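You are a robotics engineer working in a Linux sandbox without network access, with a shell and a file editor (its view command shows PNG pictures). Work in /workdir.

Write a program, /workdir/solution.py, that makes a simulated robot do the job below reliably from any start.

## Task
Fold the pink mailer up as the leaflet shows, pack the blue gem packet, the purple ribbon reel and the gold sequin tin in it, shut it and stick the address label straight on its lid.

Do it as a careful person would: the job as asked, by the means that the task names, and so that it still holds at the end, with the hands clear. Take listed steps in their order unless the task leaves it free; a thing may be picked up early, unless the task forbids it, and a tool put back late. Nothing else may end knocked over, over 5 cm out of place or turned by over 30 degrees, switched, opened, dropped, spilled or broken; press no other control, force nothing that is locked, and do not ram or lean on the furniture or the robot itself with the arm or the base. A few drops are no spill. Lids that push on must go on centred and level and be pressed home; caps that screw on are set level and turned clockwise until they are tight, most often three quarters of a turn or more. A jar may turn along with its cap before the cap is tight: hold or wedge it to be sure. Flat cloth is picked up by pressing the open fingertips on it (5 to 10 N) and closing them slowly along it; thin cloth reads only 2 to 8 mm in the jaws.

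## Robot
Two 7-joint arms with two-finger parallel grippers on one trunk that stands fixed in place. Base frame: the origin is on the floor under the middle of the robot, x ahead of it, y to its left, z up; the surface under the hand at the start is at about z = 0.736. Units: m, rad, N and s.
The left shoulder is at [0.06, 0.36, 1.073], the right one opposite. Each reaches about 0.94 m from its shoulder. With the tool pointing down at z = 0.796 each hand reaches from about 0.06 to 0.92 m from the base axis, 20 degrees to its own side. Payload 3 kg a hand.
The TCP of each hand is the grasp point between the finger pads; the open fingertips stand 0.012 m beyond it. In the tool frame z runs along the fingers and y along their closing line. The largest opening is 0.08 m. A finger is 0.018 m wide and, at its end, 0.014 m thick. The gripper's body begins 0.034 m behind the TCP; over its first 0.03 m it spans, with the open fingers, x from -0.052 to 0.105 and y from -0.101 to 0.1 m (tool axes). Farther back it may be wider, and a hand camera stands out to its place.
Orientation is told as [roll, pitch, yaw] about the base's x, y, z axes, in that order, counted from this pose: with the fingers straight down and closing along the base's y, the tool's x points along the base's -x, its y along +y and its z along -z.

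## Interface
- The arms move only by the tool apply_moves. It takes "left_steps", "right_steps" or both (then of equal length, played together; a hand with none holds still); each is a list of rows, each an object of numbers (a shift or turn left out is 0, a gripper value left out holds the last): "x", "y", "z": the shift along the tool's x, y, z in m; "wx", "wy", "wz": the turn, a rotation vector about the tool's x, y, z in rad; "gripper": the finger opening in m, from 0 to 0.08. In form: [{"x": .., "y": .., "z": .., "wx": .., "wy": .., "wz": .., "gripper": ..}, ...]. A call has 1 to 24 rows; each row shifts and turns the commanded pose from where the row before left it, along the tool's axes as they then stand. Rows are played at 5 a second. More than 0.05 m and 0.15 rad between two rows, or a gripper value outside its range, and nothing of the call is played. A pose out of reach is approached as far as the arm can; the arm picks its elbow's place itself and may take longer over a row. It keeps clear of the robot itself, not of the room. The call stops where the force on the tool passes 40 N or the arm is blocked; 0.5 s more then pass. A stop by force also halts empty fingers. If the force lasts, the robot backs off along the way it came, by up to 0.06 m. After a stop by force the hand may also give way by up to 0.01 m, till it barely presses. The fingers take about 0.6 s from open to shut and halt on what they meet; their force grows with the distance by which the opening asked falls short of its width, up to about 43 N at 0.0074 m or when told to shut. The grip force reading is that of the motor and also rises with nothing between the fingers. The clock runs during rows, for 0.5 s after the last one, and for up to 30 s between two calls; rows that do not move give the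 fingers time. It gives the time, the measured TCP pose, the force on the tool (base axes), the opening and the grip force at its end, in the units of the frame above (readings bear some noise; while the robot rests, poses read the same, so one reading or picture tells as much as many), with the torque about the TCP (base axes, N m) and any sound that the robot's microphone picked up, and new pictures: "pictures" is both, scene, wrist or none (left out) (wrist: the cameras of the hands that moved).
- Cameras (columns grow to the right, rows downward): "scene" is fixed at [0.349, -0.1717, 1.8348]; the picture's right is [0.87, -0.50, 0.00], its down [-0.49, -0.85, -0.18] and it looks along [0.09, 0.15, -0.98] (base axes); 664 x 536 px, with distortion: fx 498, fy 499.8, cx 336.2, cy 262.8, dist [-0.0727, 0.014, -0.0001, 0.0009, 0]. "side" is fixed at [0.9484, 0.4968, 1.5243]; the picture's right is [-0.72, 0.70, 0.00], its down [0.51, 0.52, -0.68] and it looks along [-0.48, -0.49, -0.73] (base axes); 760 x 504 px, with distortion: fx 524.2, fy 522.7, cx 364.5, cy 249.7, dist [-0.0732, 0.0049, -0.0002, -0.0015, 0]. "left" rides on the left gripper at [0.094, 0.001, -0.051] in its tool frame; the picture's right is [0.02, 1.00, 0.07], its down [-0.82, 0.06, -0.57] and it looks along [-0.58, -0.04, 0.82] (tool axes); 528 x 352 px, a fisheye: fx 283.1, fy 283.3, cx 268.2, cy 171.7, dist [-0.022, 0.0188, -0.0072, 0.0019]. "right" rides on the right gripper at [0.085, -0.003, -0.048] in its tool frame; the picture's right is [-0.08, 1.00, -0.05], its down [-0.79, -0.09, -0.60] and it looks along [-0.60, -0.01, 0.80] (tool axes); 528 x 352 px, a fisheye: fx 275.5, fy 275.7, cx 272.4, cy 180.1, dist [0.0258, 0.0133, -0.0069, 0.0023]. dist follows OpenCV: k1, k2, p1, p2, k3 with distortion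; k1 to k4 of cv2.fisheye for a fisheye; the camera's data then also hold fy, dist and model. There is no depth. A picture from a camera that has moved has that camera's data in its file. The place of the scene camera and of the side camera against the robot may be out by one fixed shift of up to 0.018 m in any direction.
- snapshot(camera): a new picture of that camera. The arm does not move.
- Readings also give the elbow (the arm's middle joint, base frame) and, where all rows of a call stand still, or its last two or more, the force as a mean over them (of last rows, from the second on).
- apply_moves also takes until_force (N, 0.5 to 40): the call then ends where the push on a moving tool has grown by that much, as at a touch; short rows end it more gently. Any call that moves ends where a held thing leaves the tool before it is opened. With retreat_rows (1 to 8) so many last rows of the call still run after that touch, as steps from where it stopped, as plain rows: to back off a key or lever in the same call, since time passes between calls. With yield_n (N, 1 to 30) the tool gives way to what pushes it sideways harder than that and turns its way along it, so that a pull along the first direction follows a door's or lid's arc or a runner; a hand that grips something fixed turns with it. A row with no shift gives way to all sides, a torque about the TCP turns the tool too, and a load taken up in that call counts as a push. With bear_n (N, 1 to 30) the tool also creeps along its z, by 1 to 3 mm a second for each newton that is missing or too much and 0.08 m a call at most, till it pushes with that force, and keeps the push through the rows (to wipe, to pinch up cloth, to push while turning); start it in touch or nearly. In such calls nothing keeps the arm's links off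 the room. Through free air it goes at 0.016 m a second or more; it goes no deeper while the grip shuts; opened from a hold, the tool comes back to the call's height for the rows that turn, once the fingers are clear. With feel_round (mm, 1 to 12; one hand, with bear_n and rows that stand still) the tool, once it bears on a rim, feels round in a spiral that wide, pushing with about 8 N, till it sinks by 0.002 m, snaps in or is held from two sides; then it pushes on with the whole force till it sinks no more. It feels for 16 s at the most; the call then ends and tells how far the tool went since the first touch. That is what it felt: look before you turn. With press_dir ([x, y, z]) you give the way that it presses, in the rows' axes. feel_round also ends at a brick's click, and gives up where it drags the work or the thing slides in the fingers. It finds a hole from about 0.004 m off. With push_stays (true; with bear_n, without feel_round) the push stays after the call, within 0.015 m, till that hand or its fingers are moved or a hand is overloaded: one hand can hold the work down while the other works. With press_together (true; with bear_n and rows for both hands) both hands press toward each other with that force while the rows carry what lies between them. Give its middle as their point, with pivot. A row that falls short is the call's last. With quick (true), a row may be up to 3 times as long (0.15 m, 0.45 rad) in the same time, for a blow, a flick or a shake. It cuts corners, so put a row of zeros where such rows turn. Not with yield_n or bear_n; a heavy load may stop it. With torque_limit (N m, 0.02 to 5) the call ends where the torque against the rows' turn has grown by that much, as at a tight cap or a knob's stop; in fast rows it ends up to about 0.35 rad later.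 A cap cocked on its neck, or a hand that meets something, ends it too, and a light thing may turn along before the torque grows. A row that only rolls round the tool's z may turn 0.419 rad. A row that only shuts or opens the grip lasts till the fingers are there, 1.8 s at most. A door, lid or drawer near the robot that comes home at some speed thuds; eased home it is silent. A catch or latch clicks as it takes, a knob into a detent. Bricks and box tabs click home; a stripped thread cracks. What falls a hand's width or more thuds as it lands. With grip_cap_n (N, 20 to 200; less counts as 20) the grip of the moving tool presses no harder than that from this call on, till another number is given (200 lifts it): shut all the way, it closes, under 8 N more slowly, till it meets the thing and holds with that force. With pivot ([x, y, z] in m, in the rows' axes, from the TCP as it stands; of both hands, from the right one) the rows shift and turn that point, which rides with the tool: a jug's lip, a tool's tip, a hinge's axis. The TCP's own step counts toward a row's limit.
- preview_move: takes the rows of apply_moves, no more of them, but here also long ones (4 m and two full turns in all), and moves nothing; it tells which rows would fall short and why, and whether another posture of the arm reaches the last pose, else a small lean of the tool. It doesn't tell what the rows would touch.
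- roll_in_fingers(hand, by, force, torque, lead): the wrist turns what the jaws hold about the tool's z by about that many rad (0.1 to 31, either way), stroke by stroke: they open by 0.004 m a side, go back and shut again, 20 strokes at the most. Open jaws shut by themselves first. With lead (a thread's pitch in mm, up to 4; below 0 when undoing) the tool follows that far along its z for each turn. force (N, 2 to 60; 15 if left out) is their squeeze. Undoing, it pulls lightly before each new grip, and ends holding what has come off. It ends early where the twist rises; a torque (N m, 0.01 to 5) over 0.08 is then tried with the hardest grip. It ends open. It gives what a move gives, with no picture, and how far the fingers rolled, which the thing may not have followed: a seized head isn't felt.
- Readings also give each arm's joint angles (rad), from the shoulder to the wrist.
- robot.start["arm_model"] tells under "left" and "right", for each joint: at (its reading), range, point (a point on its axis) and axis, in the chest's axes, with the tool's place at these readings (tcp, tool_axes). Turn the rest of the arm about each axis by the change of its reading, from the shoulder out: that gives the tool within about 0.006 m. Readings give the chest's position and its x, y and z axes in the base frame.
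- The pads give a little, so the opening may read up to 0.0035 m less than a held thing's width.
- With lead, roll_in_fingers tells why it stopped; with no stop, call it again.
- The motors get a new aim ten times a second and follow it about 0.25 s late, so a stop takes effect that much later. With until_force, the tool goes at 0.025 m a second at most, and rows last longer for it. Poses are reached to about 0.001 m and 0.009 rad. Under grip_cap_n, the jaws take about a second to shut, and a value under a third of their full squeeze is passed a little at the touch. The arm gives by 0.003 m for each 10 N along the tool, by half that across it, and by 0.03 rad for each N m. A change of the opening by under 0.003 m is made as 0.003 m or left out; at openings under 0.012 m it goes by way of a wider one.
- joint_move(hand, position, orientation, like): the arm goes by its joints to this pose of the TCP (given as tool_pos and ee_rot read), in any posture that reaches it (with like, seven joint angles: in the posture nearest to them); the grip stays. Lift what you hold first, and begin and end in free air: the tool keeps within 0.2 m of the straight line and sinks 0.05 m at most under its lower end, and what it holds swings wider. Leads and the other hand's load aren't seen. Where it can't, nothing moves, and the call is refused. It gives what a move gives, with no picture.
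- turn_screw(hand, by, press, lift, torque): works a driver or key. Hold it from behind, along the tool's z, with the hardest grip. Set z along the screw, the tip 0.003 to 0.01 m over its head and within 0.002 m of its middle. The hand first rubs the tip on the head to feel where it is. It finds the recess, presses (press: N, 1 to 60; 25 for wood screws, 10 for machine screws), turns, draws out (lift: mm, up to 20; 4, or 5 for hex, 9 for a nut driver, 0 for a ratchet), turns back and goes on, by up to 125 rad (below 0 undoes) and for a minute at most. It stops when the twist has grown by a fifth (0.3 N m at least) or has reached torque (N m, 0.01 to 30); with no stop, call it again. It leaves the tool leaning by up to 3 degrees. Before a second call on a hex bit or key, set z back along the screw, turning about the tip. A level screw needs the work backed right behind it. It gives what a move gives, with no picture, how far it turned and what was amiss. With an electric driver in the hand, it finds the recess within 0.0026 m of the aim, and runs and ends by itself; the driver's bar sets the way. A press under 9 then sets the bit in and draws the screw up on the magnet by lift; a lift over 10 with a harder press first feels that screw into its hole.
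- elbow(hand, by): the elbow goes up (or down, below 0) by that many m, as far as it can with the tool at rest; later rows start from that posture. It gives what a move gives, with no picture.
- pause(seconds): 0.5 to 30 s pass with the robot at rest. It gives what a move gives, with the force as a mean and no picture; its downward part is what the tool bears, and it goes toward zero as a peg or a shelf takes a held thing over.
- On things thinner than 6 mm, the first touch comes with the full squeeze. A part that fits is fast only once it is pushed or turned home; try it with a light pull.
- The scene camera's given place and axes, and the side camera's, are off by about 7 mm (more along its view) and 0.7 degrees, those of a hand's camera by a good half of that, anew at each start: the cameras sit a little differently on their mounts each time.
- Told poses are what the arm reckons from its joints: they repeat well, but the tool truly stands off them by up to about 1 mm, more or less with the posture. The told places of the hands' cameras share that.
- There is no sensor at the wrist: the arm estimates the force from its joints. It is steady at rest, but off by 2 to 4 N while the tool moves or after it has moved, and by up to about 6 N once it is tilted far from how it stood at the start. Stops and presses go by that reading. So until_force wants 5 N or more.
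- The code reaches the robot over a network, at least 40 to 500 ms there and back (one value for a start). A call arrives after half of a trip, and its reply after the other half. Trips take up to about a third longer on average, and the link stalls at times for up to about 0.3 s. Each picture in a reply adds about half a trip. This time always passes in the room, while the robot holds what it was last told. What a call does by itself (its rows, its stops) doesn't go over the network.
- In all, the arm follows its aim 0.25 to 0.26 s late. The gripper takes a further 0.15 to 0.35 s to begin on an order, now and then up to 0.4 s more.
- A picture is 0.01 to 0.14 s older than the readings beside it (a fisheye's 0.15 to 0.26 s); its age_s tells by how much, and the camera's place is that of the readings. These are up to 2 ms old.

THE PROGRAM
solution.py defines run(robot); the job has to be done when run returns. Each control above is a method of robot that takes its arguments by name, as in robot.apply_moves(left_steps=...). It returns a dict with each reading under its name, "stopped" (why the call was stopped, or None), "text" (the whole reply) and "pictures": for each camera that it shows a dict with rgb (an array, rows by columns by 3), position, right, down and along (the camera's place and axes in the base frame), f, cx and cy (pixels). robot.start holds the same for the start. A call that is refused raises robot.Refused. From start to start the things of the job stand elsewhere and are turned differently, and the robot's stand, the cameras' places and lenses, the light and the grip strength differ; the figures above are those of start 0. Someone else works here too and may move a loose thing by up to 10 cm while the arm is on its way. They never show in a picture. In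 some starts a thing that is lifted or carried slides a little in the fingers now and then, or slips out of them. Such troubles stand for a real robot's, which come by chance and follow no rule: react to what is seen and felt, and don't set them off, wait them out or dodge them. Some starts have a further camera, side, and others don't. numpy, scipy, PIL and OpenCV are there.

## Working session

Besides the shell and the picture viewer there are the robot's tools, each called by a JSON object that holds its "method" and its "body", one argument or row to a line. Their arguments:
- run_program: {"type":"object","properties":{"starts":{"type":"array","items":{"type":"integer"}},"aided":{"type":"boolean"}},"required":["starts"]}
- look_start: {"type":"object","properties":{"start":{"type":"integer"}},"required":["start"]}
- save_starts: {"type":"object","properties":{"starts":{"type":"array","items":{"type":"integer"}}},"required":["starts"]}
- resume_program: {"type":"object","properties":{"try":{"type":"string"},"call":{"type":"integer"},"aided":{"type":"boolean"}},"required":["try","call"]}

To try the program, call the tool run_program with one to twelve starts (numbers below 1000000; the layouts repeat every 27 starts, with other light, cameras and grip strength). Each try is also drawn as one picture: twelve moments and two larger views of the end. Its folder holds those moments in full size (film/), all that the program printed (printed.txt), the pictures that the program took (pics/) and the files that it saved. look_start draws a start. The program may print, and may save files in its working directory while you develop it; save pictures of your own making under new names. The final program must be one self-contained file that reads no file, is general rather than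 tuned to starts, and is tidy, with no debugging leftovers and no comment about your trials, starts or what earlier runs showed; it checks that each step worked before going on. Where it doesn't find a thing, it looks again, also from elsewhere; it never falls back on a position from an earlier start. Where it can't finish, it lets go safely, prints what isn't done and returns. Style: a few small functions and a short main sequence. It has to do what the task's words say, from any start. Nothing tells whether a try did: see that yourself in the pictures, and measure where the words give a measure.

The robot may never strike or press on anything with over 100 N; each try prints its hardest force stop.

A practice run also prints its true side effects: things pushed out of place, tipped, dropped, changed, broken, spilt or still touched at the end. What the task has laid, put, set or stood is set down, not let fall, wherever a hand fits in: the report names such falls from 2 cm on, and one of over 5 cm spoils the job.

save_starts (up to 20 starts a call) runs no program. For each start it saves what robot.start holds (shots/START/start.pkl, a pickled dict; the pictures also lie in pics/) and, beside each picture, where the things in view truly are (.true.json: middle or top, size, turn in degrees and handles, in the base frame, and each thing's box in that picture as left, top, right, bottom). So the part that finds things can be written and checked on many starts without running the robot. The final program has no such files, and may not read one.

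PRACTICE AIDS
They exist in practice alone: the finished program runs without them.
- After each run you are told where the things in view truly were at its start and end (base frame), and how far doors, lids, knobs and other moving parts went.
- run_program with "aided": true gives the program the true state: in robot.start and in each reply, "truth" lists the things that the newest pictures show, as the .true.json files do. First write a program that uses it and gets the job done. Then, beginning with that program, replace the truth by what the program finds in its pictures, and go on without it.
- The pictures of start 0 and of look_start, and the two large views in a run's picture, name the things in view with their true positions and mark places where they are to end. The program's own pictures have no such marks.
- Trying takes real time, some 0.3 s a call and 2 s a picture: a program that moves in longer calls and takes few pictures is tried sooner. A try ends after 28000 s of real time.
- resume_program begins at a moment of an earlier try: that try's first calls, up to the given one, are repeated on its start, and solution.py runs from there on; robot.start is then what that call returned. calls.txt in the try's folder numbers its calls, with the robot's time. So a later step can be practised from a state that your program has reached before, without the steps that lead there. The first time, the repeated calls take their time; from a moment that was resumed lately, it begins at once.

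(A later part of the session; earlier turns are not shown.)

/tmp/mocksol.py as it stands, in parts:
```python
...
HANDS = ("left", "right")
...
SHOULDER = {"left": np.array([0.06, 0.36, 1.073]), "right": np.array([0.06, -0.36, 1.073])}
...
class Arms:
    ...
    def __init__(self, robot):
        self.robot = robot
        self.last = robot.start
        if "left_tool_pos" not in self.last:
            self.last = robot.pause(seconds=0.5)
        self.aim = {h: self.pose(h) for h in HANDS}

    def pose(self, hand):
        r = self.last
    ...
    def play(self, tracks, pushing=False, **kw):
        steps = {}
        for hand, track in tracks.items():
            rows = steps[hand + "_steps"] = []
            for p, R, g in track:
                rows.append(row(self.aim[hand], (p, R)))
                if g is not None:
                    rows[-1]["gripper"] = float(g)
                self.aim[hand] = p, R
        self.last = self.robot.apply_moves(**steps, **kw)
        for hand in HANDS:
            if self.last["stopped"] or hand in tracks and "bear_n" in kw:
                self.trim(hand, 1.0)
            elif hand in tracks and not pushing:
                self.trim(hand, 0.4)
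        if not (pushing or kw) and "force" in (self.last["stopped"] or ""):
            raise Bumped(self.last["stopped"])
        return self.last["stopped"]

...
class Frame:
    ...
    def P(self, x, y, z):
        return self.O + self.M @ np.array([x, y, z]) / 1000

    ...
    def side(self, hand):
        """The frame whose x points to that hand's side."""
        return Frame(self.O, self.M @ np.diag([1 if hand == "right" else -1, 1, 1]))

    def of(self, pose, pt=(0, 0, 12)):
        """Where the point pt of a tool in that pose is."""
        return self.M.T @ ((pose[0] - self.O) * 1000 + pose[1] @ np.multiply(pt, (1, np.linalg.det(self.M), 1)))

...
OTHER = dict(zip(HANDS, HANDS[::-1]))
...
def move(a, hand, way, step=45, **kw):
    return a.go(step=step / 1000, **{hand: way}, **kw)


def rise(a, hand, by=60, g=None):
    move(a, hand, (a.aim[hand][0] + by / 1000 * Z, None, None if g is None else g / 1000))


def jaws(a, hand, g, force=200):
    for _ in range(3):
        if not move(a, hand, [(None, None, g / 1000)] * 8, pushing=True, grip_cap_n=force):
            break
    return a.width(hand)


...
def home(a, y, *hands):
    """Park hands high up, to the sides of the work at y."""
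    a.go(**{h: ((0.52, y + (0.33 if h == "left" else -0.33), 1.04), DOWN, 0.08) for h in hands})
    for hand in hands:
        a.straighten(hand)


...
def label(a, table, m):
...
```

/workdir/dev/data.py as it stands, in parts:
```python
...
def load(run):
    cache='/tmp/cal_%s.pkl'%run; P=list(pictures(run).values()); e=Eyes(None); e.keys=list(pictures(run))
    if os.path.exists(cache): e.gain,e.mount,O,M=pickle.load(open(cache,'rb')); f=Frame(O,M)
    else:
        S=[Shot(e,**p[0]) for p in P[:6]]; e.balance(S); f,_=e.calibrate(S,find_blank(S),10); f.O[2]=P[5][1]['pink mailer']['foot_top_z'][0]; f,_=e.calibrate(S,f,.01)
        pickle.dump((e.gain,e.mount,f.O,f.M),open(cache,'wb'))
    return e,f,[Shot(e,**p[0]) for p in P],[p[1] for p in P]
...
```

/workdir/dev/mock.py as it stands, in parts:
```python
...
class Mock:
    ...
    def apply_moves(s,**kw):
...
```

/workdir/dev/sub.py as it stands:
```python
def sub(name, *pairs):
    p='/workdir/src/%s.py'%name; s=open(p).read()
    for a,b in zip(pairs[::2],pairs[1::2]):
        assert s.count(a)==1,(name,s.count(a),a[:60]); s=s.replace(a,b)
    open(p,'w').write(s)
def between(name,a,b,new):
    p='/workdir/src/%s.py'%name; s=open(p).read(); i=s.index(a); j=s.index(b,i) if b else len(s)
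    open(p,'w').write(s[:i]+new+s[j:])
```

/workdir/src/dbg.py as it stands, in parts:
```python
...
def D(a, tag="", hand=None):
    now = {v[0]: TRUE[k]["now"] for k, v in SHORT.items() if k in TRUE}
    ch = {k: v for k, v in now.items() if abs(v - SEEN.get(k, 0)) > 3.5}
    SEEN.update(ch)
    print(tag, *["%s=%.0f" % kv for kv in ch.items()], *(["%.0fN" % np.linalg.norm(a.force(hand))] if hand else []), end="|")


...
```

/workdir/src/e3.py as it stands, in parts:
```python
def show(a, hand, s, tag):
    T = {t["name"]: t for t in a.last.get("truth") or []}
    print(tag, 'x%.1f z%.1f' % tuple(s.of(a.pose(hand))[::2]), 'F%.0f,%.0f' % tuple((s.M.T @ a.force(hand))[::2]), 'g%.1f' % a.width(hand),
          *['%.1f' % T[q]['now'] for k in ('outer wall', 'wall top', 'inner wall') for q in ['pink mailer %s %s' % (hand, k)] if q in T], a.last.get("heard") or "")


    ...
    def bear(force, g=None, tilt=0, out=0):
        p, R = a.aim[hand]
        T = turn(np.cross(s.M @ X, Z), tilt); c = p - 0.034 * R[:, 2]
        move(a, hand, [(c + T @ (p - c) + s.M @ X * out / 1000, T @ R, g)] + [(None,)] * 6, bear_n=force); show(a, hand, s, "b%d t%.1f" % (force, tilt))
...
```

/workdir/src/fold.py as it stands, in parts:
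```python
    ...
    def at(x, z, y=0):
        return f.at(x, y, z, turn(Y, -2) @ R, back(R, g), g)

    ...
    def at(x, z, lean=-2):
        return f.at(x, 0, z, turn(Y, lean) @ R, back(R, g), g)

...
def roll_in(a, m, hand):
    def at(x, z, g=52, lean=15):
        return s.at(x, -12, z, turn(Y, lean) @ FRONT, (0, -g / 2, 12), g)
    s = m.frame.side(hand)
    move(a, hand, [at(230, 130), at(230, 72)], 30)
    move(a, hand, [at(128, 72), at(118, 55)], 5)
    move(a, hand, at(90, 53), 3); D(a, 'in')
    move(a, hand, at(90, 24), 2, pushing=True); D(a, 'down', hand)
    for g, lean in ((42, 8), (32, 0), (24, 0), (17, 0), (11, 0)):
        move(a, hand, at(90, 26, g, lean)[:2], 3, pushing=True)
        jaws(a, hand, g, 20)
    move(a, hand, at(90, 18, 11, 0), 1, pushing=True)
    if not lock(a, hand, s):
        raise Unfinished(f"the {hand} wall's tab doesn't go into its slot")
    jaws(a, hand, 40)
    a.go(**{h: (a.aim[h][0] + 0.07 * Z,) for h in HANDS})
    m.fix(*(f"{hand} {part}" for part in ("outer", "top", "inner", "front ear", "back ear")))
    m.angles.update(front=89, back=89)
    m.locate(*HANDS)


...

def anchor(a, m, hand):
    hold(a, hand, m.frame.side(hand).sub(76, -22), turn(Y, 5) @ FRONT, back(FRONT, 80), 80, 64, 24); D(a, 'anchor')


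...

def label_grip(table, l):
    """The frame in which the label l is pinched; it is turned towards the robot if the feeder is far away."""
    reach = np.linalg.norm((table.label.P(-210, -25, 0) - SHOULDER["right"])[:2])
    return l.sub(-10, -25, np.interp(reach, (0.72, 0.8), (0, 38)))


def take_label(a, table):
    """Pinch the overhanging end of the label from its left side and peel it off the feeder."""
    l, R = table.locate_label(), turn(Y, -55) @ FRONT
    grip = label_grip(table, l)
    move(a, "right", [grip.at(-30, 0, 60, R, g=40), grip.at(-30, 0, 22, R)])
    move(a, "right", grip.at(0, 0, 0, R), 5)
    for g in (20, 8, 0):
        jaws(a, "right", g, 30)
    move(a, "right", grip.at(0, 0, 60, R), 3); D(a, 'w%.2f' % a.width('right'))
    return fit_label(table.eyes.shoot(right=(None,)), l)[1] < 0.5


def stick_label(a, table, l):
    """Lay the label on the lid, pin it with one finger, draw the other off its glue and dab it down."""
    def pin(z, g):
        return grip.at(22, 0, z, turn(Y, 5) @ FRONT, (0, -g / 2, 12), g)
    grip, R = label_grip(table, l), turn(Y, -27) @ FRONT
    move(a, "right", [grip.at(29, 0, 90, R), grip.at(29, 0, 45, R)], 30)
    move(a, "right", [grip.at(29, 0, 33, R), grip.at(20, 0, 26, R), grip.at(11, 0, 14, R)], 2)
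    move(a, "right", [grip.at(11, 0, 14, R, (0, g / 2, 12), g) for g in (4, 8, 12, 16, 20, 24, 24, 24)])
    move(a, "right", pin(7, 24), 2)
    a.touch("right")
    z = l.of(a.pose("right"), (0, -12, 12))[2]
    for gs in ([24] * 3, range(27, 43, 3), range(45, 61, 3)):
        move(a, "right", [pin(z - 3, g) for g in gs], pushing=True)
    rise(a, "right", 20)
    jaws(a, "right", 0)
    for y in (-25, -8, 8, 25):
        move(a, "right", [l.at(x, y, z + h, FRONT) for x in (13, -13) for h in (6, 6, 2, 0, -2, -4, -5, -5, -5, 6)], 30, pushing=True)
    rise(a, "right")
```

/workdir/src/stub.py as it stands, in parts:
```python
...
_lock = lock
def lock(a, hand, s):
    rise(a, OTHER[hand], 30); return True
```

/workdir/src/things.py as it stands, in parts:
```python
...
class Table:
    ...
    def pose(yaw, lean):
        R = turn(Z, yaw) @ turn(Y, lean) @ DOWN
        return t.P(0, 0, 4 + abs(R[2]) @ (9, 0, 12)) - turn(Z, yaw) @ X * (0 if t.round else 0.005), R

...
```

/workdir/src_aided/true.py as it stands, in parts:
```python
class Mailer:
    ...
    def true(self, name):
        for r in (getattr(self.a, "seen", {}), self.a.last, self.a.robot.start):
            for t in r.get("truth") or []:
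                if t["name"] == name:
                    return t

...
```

{"method": "resume_program", "body": {
  "try": "079_start23",
  "call": 273,
  "aided": true
}}

```text
start 23: the program ran to its end; ended at 818 s after 33 calls; force stops 0; side effects: kit box right side is still touched; kit box right roll is still touched; picture: runs/083_start23/film.png
truly, at the start (base frame, m): pink mailer middle [0.573, 0.062, 0.749], turned -37.0 degrees; blue gem packet middle [0.681, 0.338, 0.755], turned -20.0 degrees; pink mailer inside top [0.575, 0.065, 0.75], turned -37.0 degrees; purple ribbon reel middle [0.501, -0.261, 0.755], turned 35.0 degrees; gold sequin tin middle [0.543, 0.379, 0.755], turned 124.0 degrees; address label middle [0.724, -0.194, 0.823], turned -112.0 degrees; pink mailer right front ear middle [0.611, -0.067, 0.749], turned to -0.0 degrees (shut 90.0, open 0.0); pink mailer left lid wing middle [0.591, 0.252, 0.749], turned to 0.0 degrees (shut 90.0, open 0.0); pink mailer front wall middle [0.524, -0.003, 0.749], turned to 0.0 degrees (shut 90.0, open 0.0); pink mailer left back ear middle [0.535, 0.191, 0.749], turned to 0.0 degrees (shut 90.0, open 0.0); pink mailer right outer wall middle [0.668, -0.009, 0.749], turned to -0.0 degrees (shut 90.0, open 0.0); pink mailer right wall top middle [0.695, -0.029, 0.749], turned to -0.0 degrees (shut 90.0, open 0.0); pink mailer right inner wall middle [0.722, -0.049, 0.749], turned to -0.0 degrees (shut 90.0, open 0.0); pink mailer left inner wall middle [0.424, 0.174, 0.749], turned to -0.0 degrees (shut 90.0, open 0.0); pink mailer left wall top middle [0.451, 0.154, 0.749], turned to -0.0 degrees (shut 90.0, open 0.0); label feeder middle [0.768, -0.212, 0.785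], turned -112.0 degrees
truly, at the end (base frame, m): pink mailer middle [0.552, 0.107, 0.749], turned -94.0 degrees; blue gem packet middle [0.726, 0.366, 0.755], turned 0.0 degrees; purple ribbon reel middle [0.501, -0.261, 0.755], turned 35.0 degrees; gold sequin tin middle [0.541, 0.426, 0.755], turned 124.0 degrees; address label middle [0.724, -0.194, 0.823], turned -112.0 degrees; pink mailer right front ear middle [0.517, 0.024, 0.778], turned to 90.0 degrees (shut 90.0, open 0.0); pink mailer right inner wall middle [0.546, 0.026, 0.78], turned to 90.8 degrees (shut 90.0, open 0.0); pink mailer right outer wall middle [0.546, 0.019, 0.78], turned to 90.4 degrees (shut 90.0, open 0.0); pink mailer right wall top middle [0.546, 0.023, 0.81], turned to 89.6 degrees (shut 90.0, open 0.0); pink mailer left back ear middle [0.589, 0.19, 0.779], turned to 89.1 degrees (shut 90.0, open 0.0); pink mailer left front ear middle [0.528, 0.194, 0.778], turned to 90.8 degrees (shut 90.0, open 0.0); pink mailer left lid wing middle [0.619, 0.202, 0.859], turned to 0.2 degrees (shut 90.0, open 0.0); pink mailer left outer wall middle [0.56, 0.226, 0.749], turned to 0.0 degrees (shut 90.0, open 0.0); pink mailer left wall top middle [0.562, 0.26, 0.749], turned to 0.3 degrees (shut 90.0, open 0.0); pink mailer front wall middle [0.5, 0.111, 0.779], turned to 88.6 degrees (shut 90.0, open 0.0); pink mailer left inner wall middle [0.564, 0.293, 0.749], turned to -0.1 degrees (shut 90.0, open 0.0)
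truly, parts that move: pink mailer right front ear turns from 90 (shut) to 0 (open) degrees: -0 at the start, -0 to 91.1 on the way, 90 at the end; pink mailer left lid wing turns from 90 (shut) to 0 (open) degrees: 0 at the start, 0 to 0.2 on the way, 0.2 at the end; pink mailer front wall turns from 90 (shut) to 0 (open) degrees: 0 at the start, 0 to 88.6 on the way, 88.6 at the end; pink mailer left back ear turns from 90 (shut) to 0 (open) degrees: 0 at the start, 0 to 95.7 on the way, 89.1 at the end; pink mailer right outer wall turns from 90 (shut) to 0 (open) degrees: -0 at the start, -0 to 90.5 on the way, 90.4 at the end; pink mailer right wall top turns from 90 (shut) to 0 (open) degrees: -0 at the start, -0 to 89.6 on the way, 89.6 at the end; pink mailer right inner wall turns from 90 (shut) to 0 (open) degrees: -0 at the start, -0 to 123.3 on the way, 90.8 at the end; pink mailer left inner wall turns from 90 (shut) to 0 (open) degrees: -0 at the start, -0.1 to -0 on the way, -0.1 at the end
[!4 left tool] b12 t0.0 x84.6 z21.6 F-1,-0 g8.9 90.5 57.6 121.8 
b7 t0.0 x84.3 z21.5 F1,7 g8.9 90.4 58.8 120.8 
squeeze x84.1 z21.6 F1,6 g8.9 90.4 59.4 120.1 
b7 t0.0 x83.9 z21.6 F1,9 g10.8 90.4 56.1 120.7 
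b7 t0.0 x84.0 z21.6 F-1,8 g10.8 90.4 56.4 120.5 
4.2
b20 t0.0 x83.9 z21.4 F4,19 g11.1 90.4 57.4 119.6 
in x82.0 z21.3 F6,24 g11.1 90.4 58.7 118.2 
in x79.5 z21.0 F6,22 g11.1 90.3 60.2 116.9 
b7 t0.0 x79.5 z21.0 F1,8 g10.5 90.3 60.2 117.7 
squeeze x79.3 z21.1 F-1,8 g8.9 90.4 60.3 119.3 
b7 t0.0 x79.4 z21.1 F2,7 g10.3 90.4 59.1 119.2 
b7 t0.0 x79.5 z21.1 F0,7 g10.3 90.4 59.2 119.2 
0.4
b20 t0.0 x78.0 z20.9 F1,20 g10.0 90.1 63.0 115.6 
in x77.4 z20.7 F6,24 g10.5 90.5 65.0 112.9 
in x75.2 z20.2 F6,25 g10.8 90.5 67.2 110.6 
b7 t0.0 x75.4 z21.0 F1,6 g10.0 90.0 65.9 113.2 
squeeze x75.5 z21.0 F1,6 g9.2 90.1 65.8 114.0 
b7 t0.0 x75.3 z21.0 F1,6 g10.5 90.4 65.2 113.8 
b7 t0.0 x75.3 z21.0 F1,6 g10.5 90.4 65.2 113.8 
0.4
b20 t0.0 x74.3 z20.4 F3,20 g10.0 90.4 69.1 109.9 
in x72.2 z19.9 F7,23 g10.5 90.4 72.8 106.3 
in x70.6 z19.4 F7,23 g10.5 90.4 76.8 102.3 
b7 t0.0 x70.5 z19.9 F2,7 g10.0 90.4 75.0 104.3 
squeeze x70.2 z19.9 F1,7 g9.2 90.1 75.0 105.2 
b7 t0.0 x69.7 z19.8 F1,8 g10.3 90.4 75.0 104.1 
b7 t0.0 x69.8 z20.0 F-0,5 g10.5 90.1 74.4 104.7 
0.2
[!31 heard: click] b20 t0.0 x68.8 z19.2 F2,19 g10.8 90.3 79.6 99.6 click
in x68.1 z18.4 F7,24 g11.3 90.4 85.4 95.0 
in x65.9 z18.2 F7,24 g11.3 90.4 89.6 90.8
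```

```bash
cd /workdir && python3 - <<'E'
import sys; sys.path.insert(0,'dev')
from sub import *
between('e3','    for i in range(4)',None,'''    for i in range(3):
        bear(5)
        jaws(a, hand, 0, 20); show(a, hand, s, "squeeze")
        bear(20, 0.0097)
        for k in range(3):
            bear(30)
        bear(25, 0.016)
        bear(30)
        if s.of(a.pose(hand))[2] < 18: break
''')
E
./mk e3
```

```text
(no output)
```

{"method": "resume_program", "body": {
  "try": "079_start23",
  "call": 273,
  "aided": true
}}

```text
start 23: the program ran to its end; ended at 813 s after 29 calls; force stops 0; side effects: kit box right roll is still touched; picture: runs/084_start23/film.png
truly, at the start (base frame, m): pink mailer middle [0.573, 0.062, 0.749], turned -37.0 degrees; blue gem packet middle [0.681, 0.338, 0.755], turned -20.0 degrees; pink mailer inside top [0.575, 0.065, 0.75], turned -37.0 degrees; purple ribbon reel middle [0.501, -0.261, 0.755], turned 35.0 degrees; gold sequin tin middle [0.543, 0.379, 0.755], turned 124.0 degrees; address label middle [0.724, -0.194, 0.823], turned -112.0 degrees; pink mailer right front ear middle [0.611, -0.067, 0.749], turned to -0.0 degrees (shut 90.0, open 0.0); pink mailer left lid wing middle [0.591, 0.252, 0.749], turned to 0.0 degrees (shut 90.0, open 0.0); pink mailer front wall middle [0.524, -0.003, 0.749], turned to 0.0 degrees (shut 90.0, open 0.0); pink mailer left back ear middle [0.535, 0.191, 0.749], turned to 0.0 degrees (shut 90.0, open 0.0); pink mailer right outer wall middle [0.668, -0.009, 0.749], turned to -0.0 degrees (shut 90.0, open 0.0); pink mailer right wall top middle [0.695, -0.029, 0.749], turned to -0.0 degrees (shut 90.0, open 0.0); pink mailer right inner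 wall middle [0.722, -0.049, 0.749], turned to -0.0 degrees (shut 90.0, open 0.0); pink mailer left inner wall middle [0.424, 0.174, 0.749], turned to -0.0 degrees (shut 90.0, open 0.0); pink mailer left wall top middle [0.451, 0.154, 0.749], turned to -0.0 degrees (shut 90.0, open 0.0); label feeder middle [0.768, -0.212, 0.785], turned -112.0 degrees
truly, at the end (base frame, m): pink mailer middle [0.549, 0.091, 0.749], turned -93.0 degrees; blue gem packet middle [0.726, 0.366, 0.755], turned 0.0 degrees; pink mailer inside top [0.553, 0.091, 0.75], turned -93.0 degrees; purple ribbon reel middle [0.501, -0.261, 0.755], turned 35.0 degrees; gold sequin tin middle [0.541, 0.426, 0.755], turned 124.0 degrees; address label middle [0.724, -0.194, 0.823], turned -112.0 degrees; pink mailer right front ear middle [0.514, 0.008, 0.778], turned to 90.1 degrees (shut 90.0, open 0.0); pink mailer right inner wall middle [0.544, 0.01, 0.78], turned to 90.2 degrees (shut 90.0, open 0.0); pink mailer right outer wall middle [0.544, 0.003, 0.78], turned to 90.4 degrees (shut 90.0, open 0.0); pink mailer right wall top middle [0.544, 0.007, 0.81], turned to 90.1 degrees (shut 90.0, open 0.0); pink mailer left back ear middle [0.584, 0.175, 0.779], turned to 89.1 degrees (shut 90.0, open 0.0); pink mailer left lid wing middle [0.612, 0.187, 0.86], turned to 0.2 degrees (shut 90.0, open 0.0); pink mailer left outer wall middle [0.556, 0.21, 0.749], turned to 0.2 degrees (shut 90.0, open 0.0); pink mailer left wall top middle [0.557, 0.244, 0.749], turned to 0.2 degrees (shut 90.0, open 0.0); pink mailer left front ear middle [0.524, 0.178, 0.778], turned to 90.8 degrees (shut 90.0, open 0.0); pink mailer left inner wall middle [0.559, 0.277, 0.749], turned to -0.1 degrees (shut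 90.0, open 0.0)
truly, parts that move: pink mailer right front ear turns from 90 (shut) to 0 (open) degrees: -0 at the start, -0 to 90.3 on the way, 90.1 at the end; pink mailer left lid wing turns from 90 (shut) to 0 (open) degrees: 0 at the start, 0 to 0.2 on the way, 0.2 at the end; pink mailer front wall turns from 90 (shut) to 0 (open) degrees: 0 at the start, 0 to 0 on the way, 0 at the end; pink mailer left back ear turns from 90 (shut) to 0 (open) degrees: 0 at the start, 0 to 95.6 on the way, 89.1 at the end; pink mailer right outer wall turns from 90 (shut) to 0 (open) degrees: -0 at the start, -0 to 90.4 on the way, 90.4 at the end; pink mailer right wall top turns from 90 (shut) to 0 (open) degrees: -0 at the start, -0 to 90.1 on the way, 90.1 at the end; pink mailer right inner wall turns from 90 (shut) to 0 (open) degrees: -0 at the start, -0 to 123.3 on the way, 90.2 at the end; pink mailer left inner wall turns from 90 (shut) to 0 (open) degrees: -0 at the start, -0.1 to -0 on the way, -0.1 at the end
[!3 left tool] b12 t0.0 x83.4 z21.4 F3,12 g11.3 90.4 56.1 120.3 
b5 t0.0 x83.0 z21.4 F0,5 g11.1 90.3 57.9 119.0 
squeeze x83.0 z21.3 F-0,4 g8.9 90.4 59.3 120.2 
b20 t0.0 x81.4 z20.5 F2,18 g10.5 90.3 64.8 113.4 
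b30 t0.0 x81.8 z20.3 F1,28 g10.3 90.0 69.8 108.8 
b30 t0.0 x81.7 z20.3 F2,31 g9.2 89.9 70.3 109.8 
b30 t0.0 x81.6 z20.2 F2,29 g9.2 90.0 71.3 108.8 
[!12 heard: click] b25 t0.0 x80.6 z19.1 F-3,24 g16.2 90.0 79.9 99.3 click
b30 t0.0 x80.3 z18.2 F-1,30 g16.2 89.9 88.4 92.0 
b5 t0.0 x83.4 z18.7 F-2,5 g16.2 89.5 87.9 91.4 
squeeze x84.0 z18.7 F0,4 g9.5 89.8 87.3 93.2 
b20 t0.0 x83.3 z18.2 F2,20 g10.0 90.2 89.8 90.6 
b30 t0.0 x83.0 z18.2 F4,29 g10.3 90.4 90.0 90.5 
b30 t0.0 x82.9 z18.2 F5,29 g10.3 90.4 90.0 90.4 
b30 t0.0 x82.9 z18.2 F4,29 g10.3 90.4 90.0 90.4 
b25 t0.0 x82.5 z18.1 F4,27 g16.2 90.4 90.0 90.4 
b30 t0.0 x82.4 z18.1 F4,30 g16.2 90.4 90.0 90.4 
b5 t0.0 x83.9 z18.3 F-1,5 g16.2 89.5 88.9 90.4 
squeeze x83.8 z18.3 F-1,5 g9.5 89.6 89.0 91.5 
b20 t0.0 x83.3 z18.0 F2,19 g10.0 89.9 89.8 90.6 
b30 t0.0 x82.7 z18.0 F5,30 g10.5 90.4 89.9 90.6 
b30 t0.0 x82.7 z18.0 F5,30 g10.5 90.4 89.9 90.6 
b30 t0.0 x82.6 z18.0 F5,30 g10.5 90.4 89.9 90.6 
b25 t0.0 x82.5 z18.0 F2,24 g16.5 90.4 90.1 90.2 
b30 t0.0 x82.2 z18.0 F4,31 g16.5 90.4 90.1 90.2
```

```bash
cd /workdir; python3 - <<'E'
import sys; sys.path.insert(0,'dev')
from sub import *
between('fold','def lock(','def anchor','''def lock(a, hand, s):
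    """Press the wall's top down with the palm, while the jaws guide its tab into the slot, until it clicks home."""
    def bear(*stages):
        for force, g in stages:
            move(a, hand, [(None, None, g)] + [(None,)] * 6, bear_n=force)
    clicks = a.clicks
    bear((12, None))
    rise(a, OTHER[hand], 30)
    for _ in range(8):
        bear((5, None))
        jaws(a, hand, 0, 20)
        bear((20, 0.0098), *[(30, None)] * 4, (25, 0.016), *[(30, None)] * 2); D(a, 'z%.1f' % s.of(a.pose(hand))[2])
        if a.clicks > clicks or s.of(a.pose(hand))[2] < 17.3:
            return True


''')
sub('base','''        self.aim = {h: self.pose(h) for h in HANDS}
''','''        self.aim = {h: self.pose(h) for h in HANDS}
        self.clicks = 0
''','''        self.last = self.robot.apply_moves(**steps, **kw)
''','''        self.last = self.robot.apply_moves(**steps, **kw)
        self.clicks += "click" in str(self.last.get("heard"))
''')
sub('fold','move(a, hand, at(90, 18, 11, 0), 1, pushing=True)','move(a, hand, at(90, 20, 11, 0)[:2], 1, pushing=True)','z = l.of(a.pose("right"), (0, -12, 12))[2]','z = grip.of(a.pose("right"), (0, -12, 12))[2]',"Pinch the overhanging end of the label from its left side","Pinch the overhanging end of the label from the side")
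between('fold','def label_grip','def take_label','''def label_grip(table, l):
    """The frame in which the label l is pinched: from its left, or from its right if that is out of easy reach."""
    reach = [np.linalg.norm((table.label.P(x, -25, 0) - SHOULDER["right"])[:2]) for x in (-210, 210)]
    return l.side("left" if reach[0] > max(0.74, reach[1]) else "right").sub(-10, -25)


''')
E
python3 - <<'E'
import glob,json,numpy as np
for i in range(27):
    T=json.load(open(glob.glob('/workdir/shots/%d/pics/*scene.true.json'%i)[0])); T=[v for v in T.values() if isinstance(v,list) and isinstance(v[0],dict)][0]
    for t in T:
        if t['name']=='address label':
            y=np.radians(t['yaw']); c=np.array(t['centre'][:2]); ex=np.array([np.cos(y),np.sin(y)]); ey=np.array([-ex[1],ex[0]]); r=np.linalg.norm(c-.21*ex-.025*ey-(.06,-.36))
            if r>.66: print(i,t['centre'][:2],t['yaw'],'%.2f'%r)
E
./mk stub && (seq 0 26 | OMP_NUM_THREADS=1 BRIEF=1 xargs -P2 -n1 python3 dev/mock.py 2>&1 | sed 's/^.*\[.\([0-9]*\).\] \[[^]]*\]/\1/' | awk 'NF>1' | cut -c1-220 | tail -40)
```

```text
7 [0.62, -0.349] -124.0 0.69
23 [0.724, -0.194] -112.0 0.81
11 room: 0.06l4; ears l: 0.04l4; wing r: 0.05l4; shut: 0.07l4 SHORT29@474;
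17 room: 0.06l4 SHORT39@51;
```

```bash
cd /workdir && ./mk
```

```text
(no output)
```

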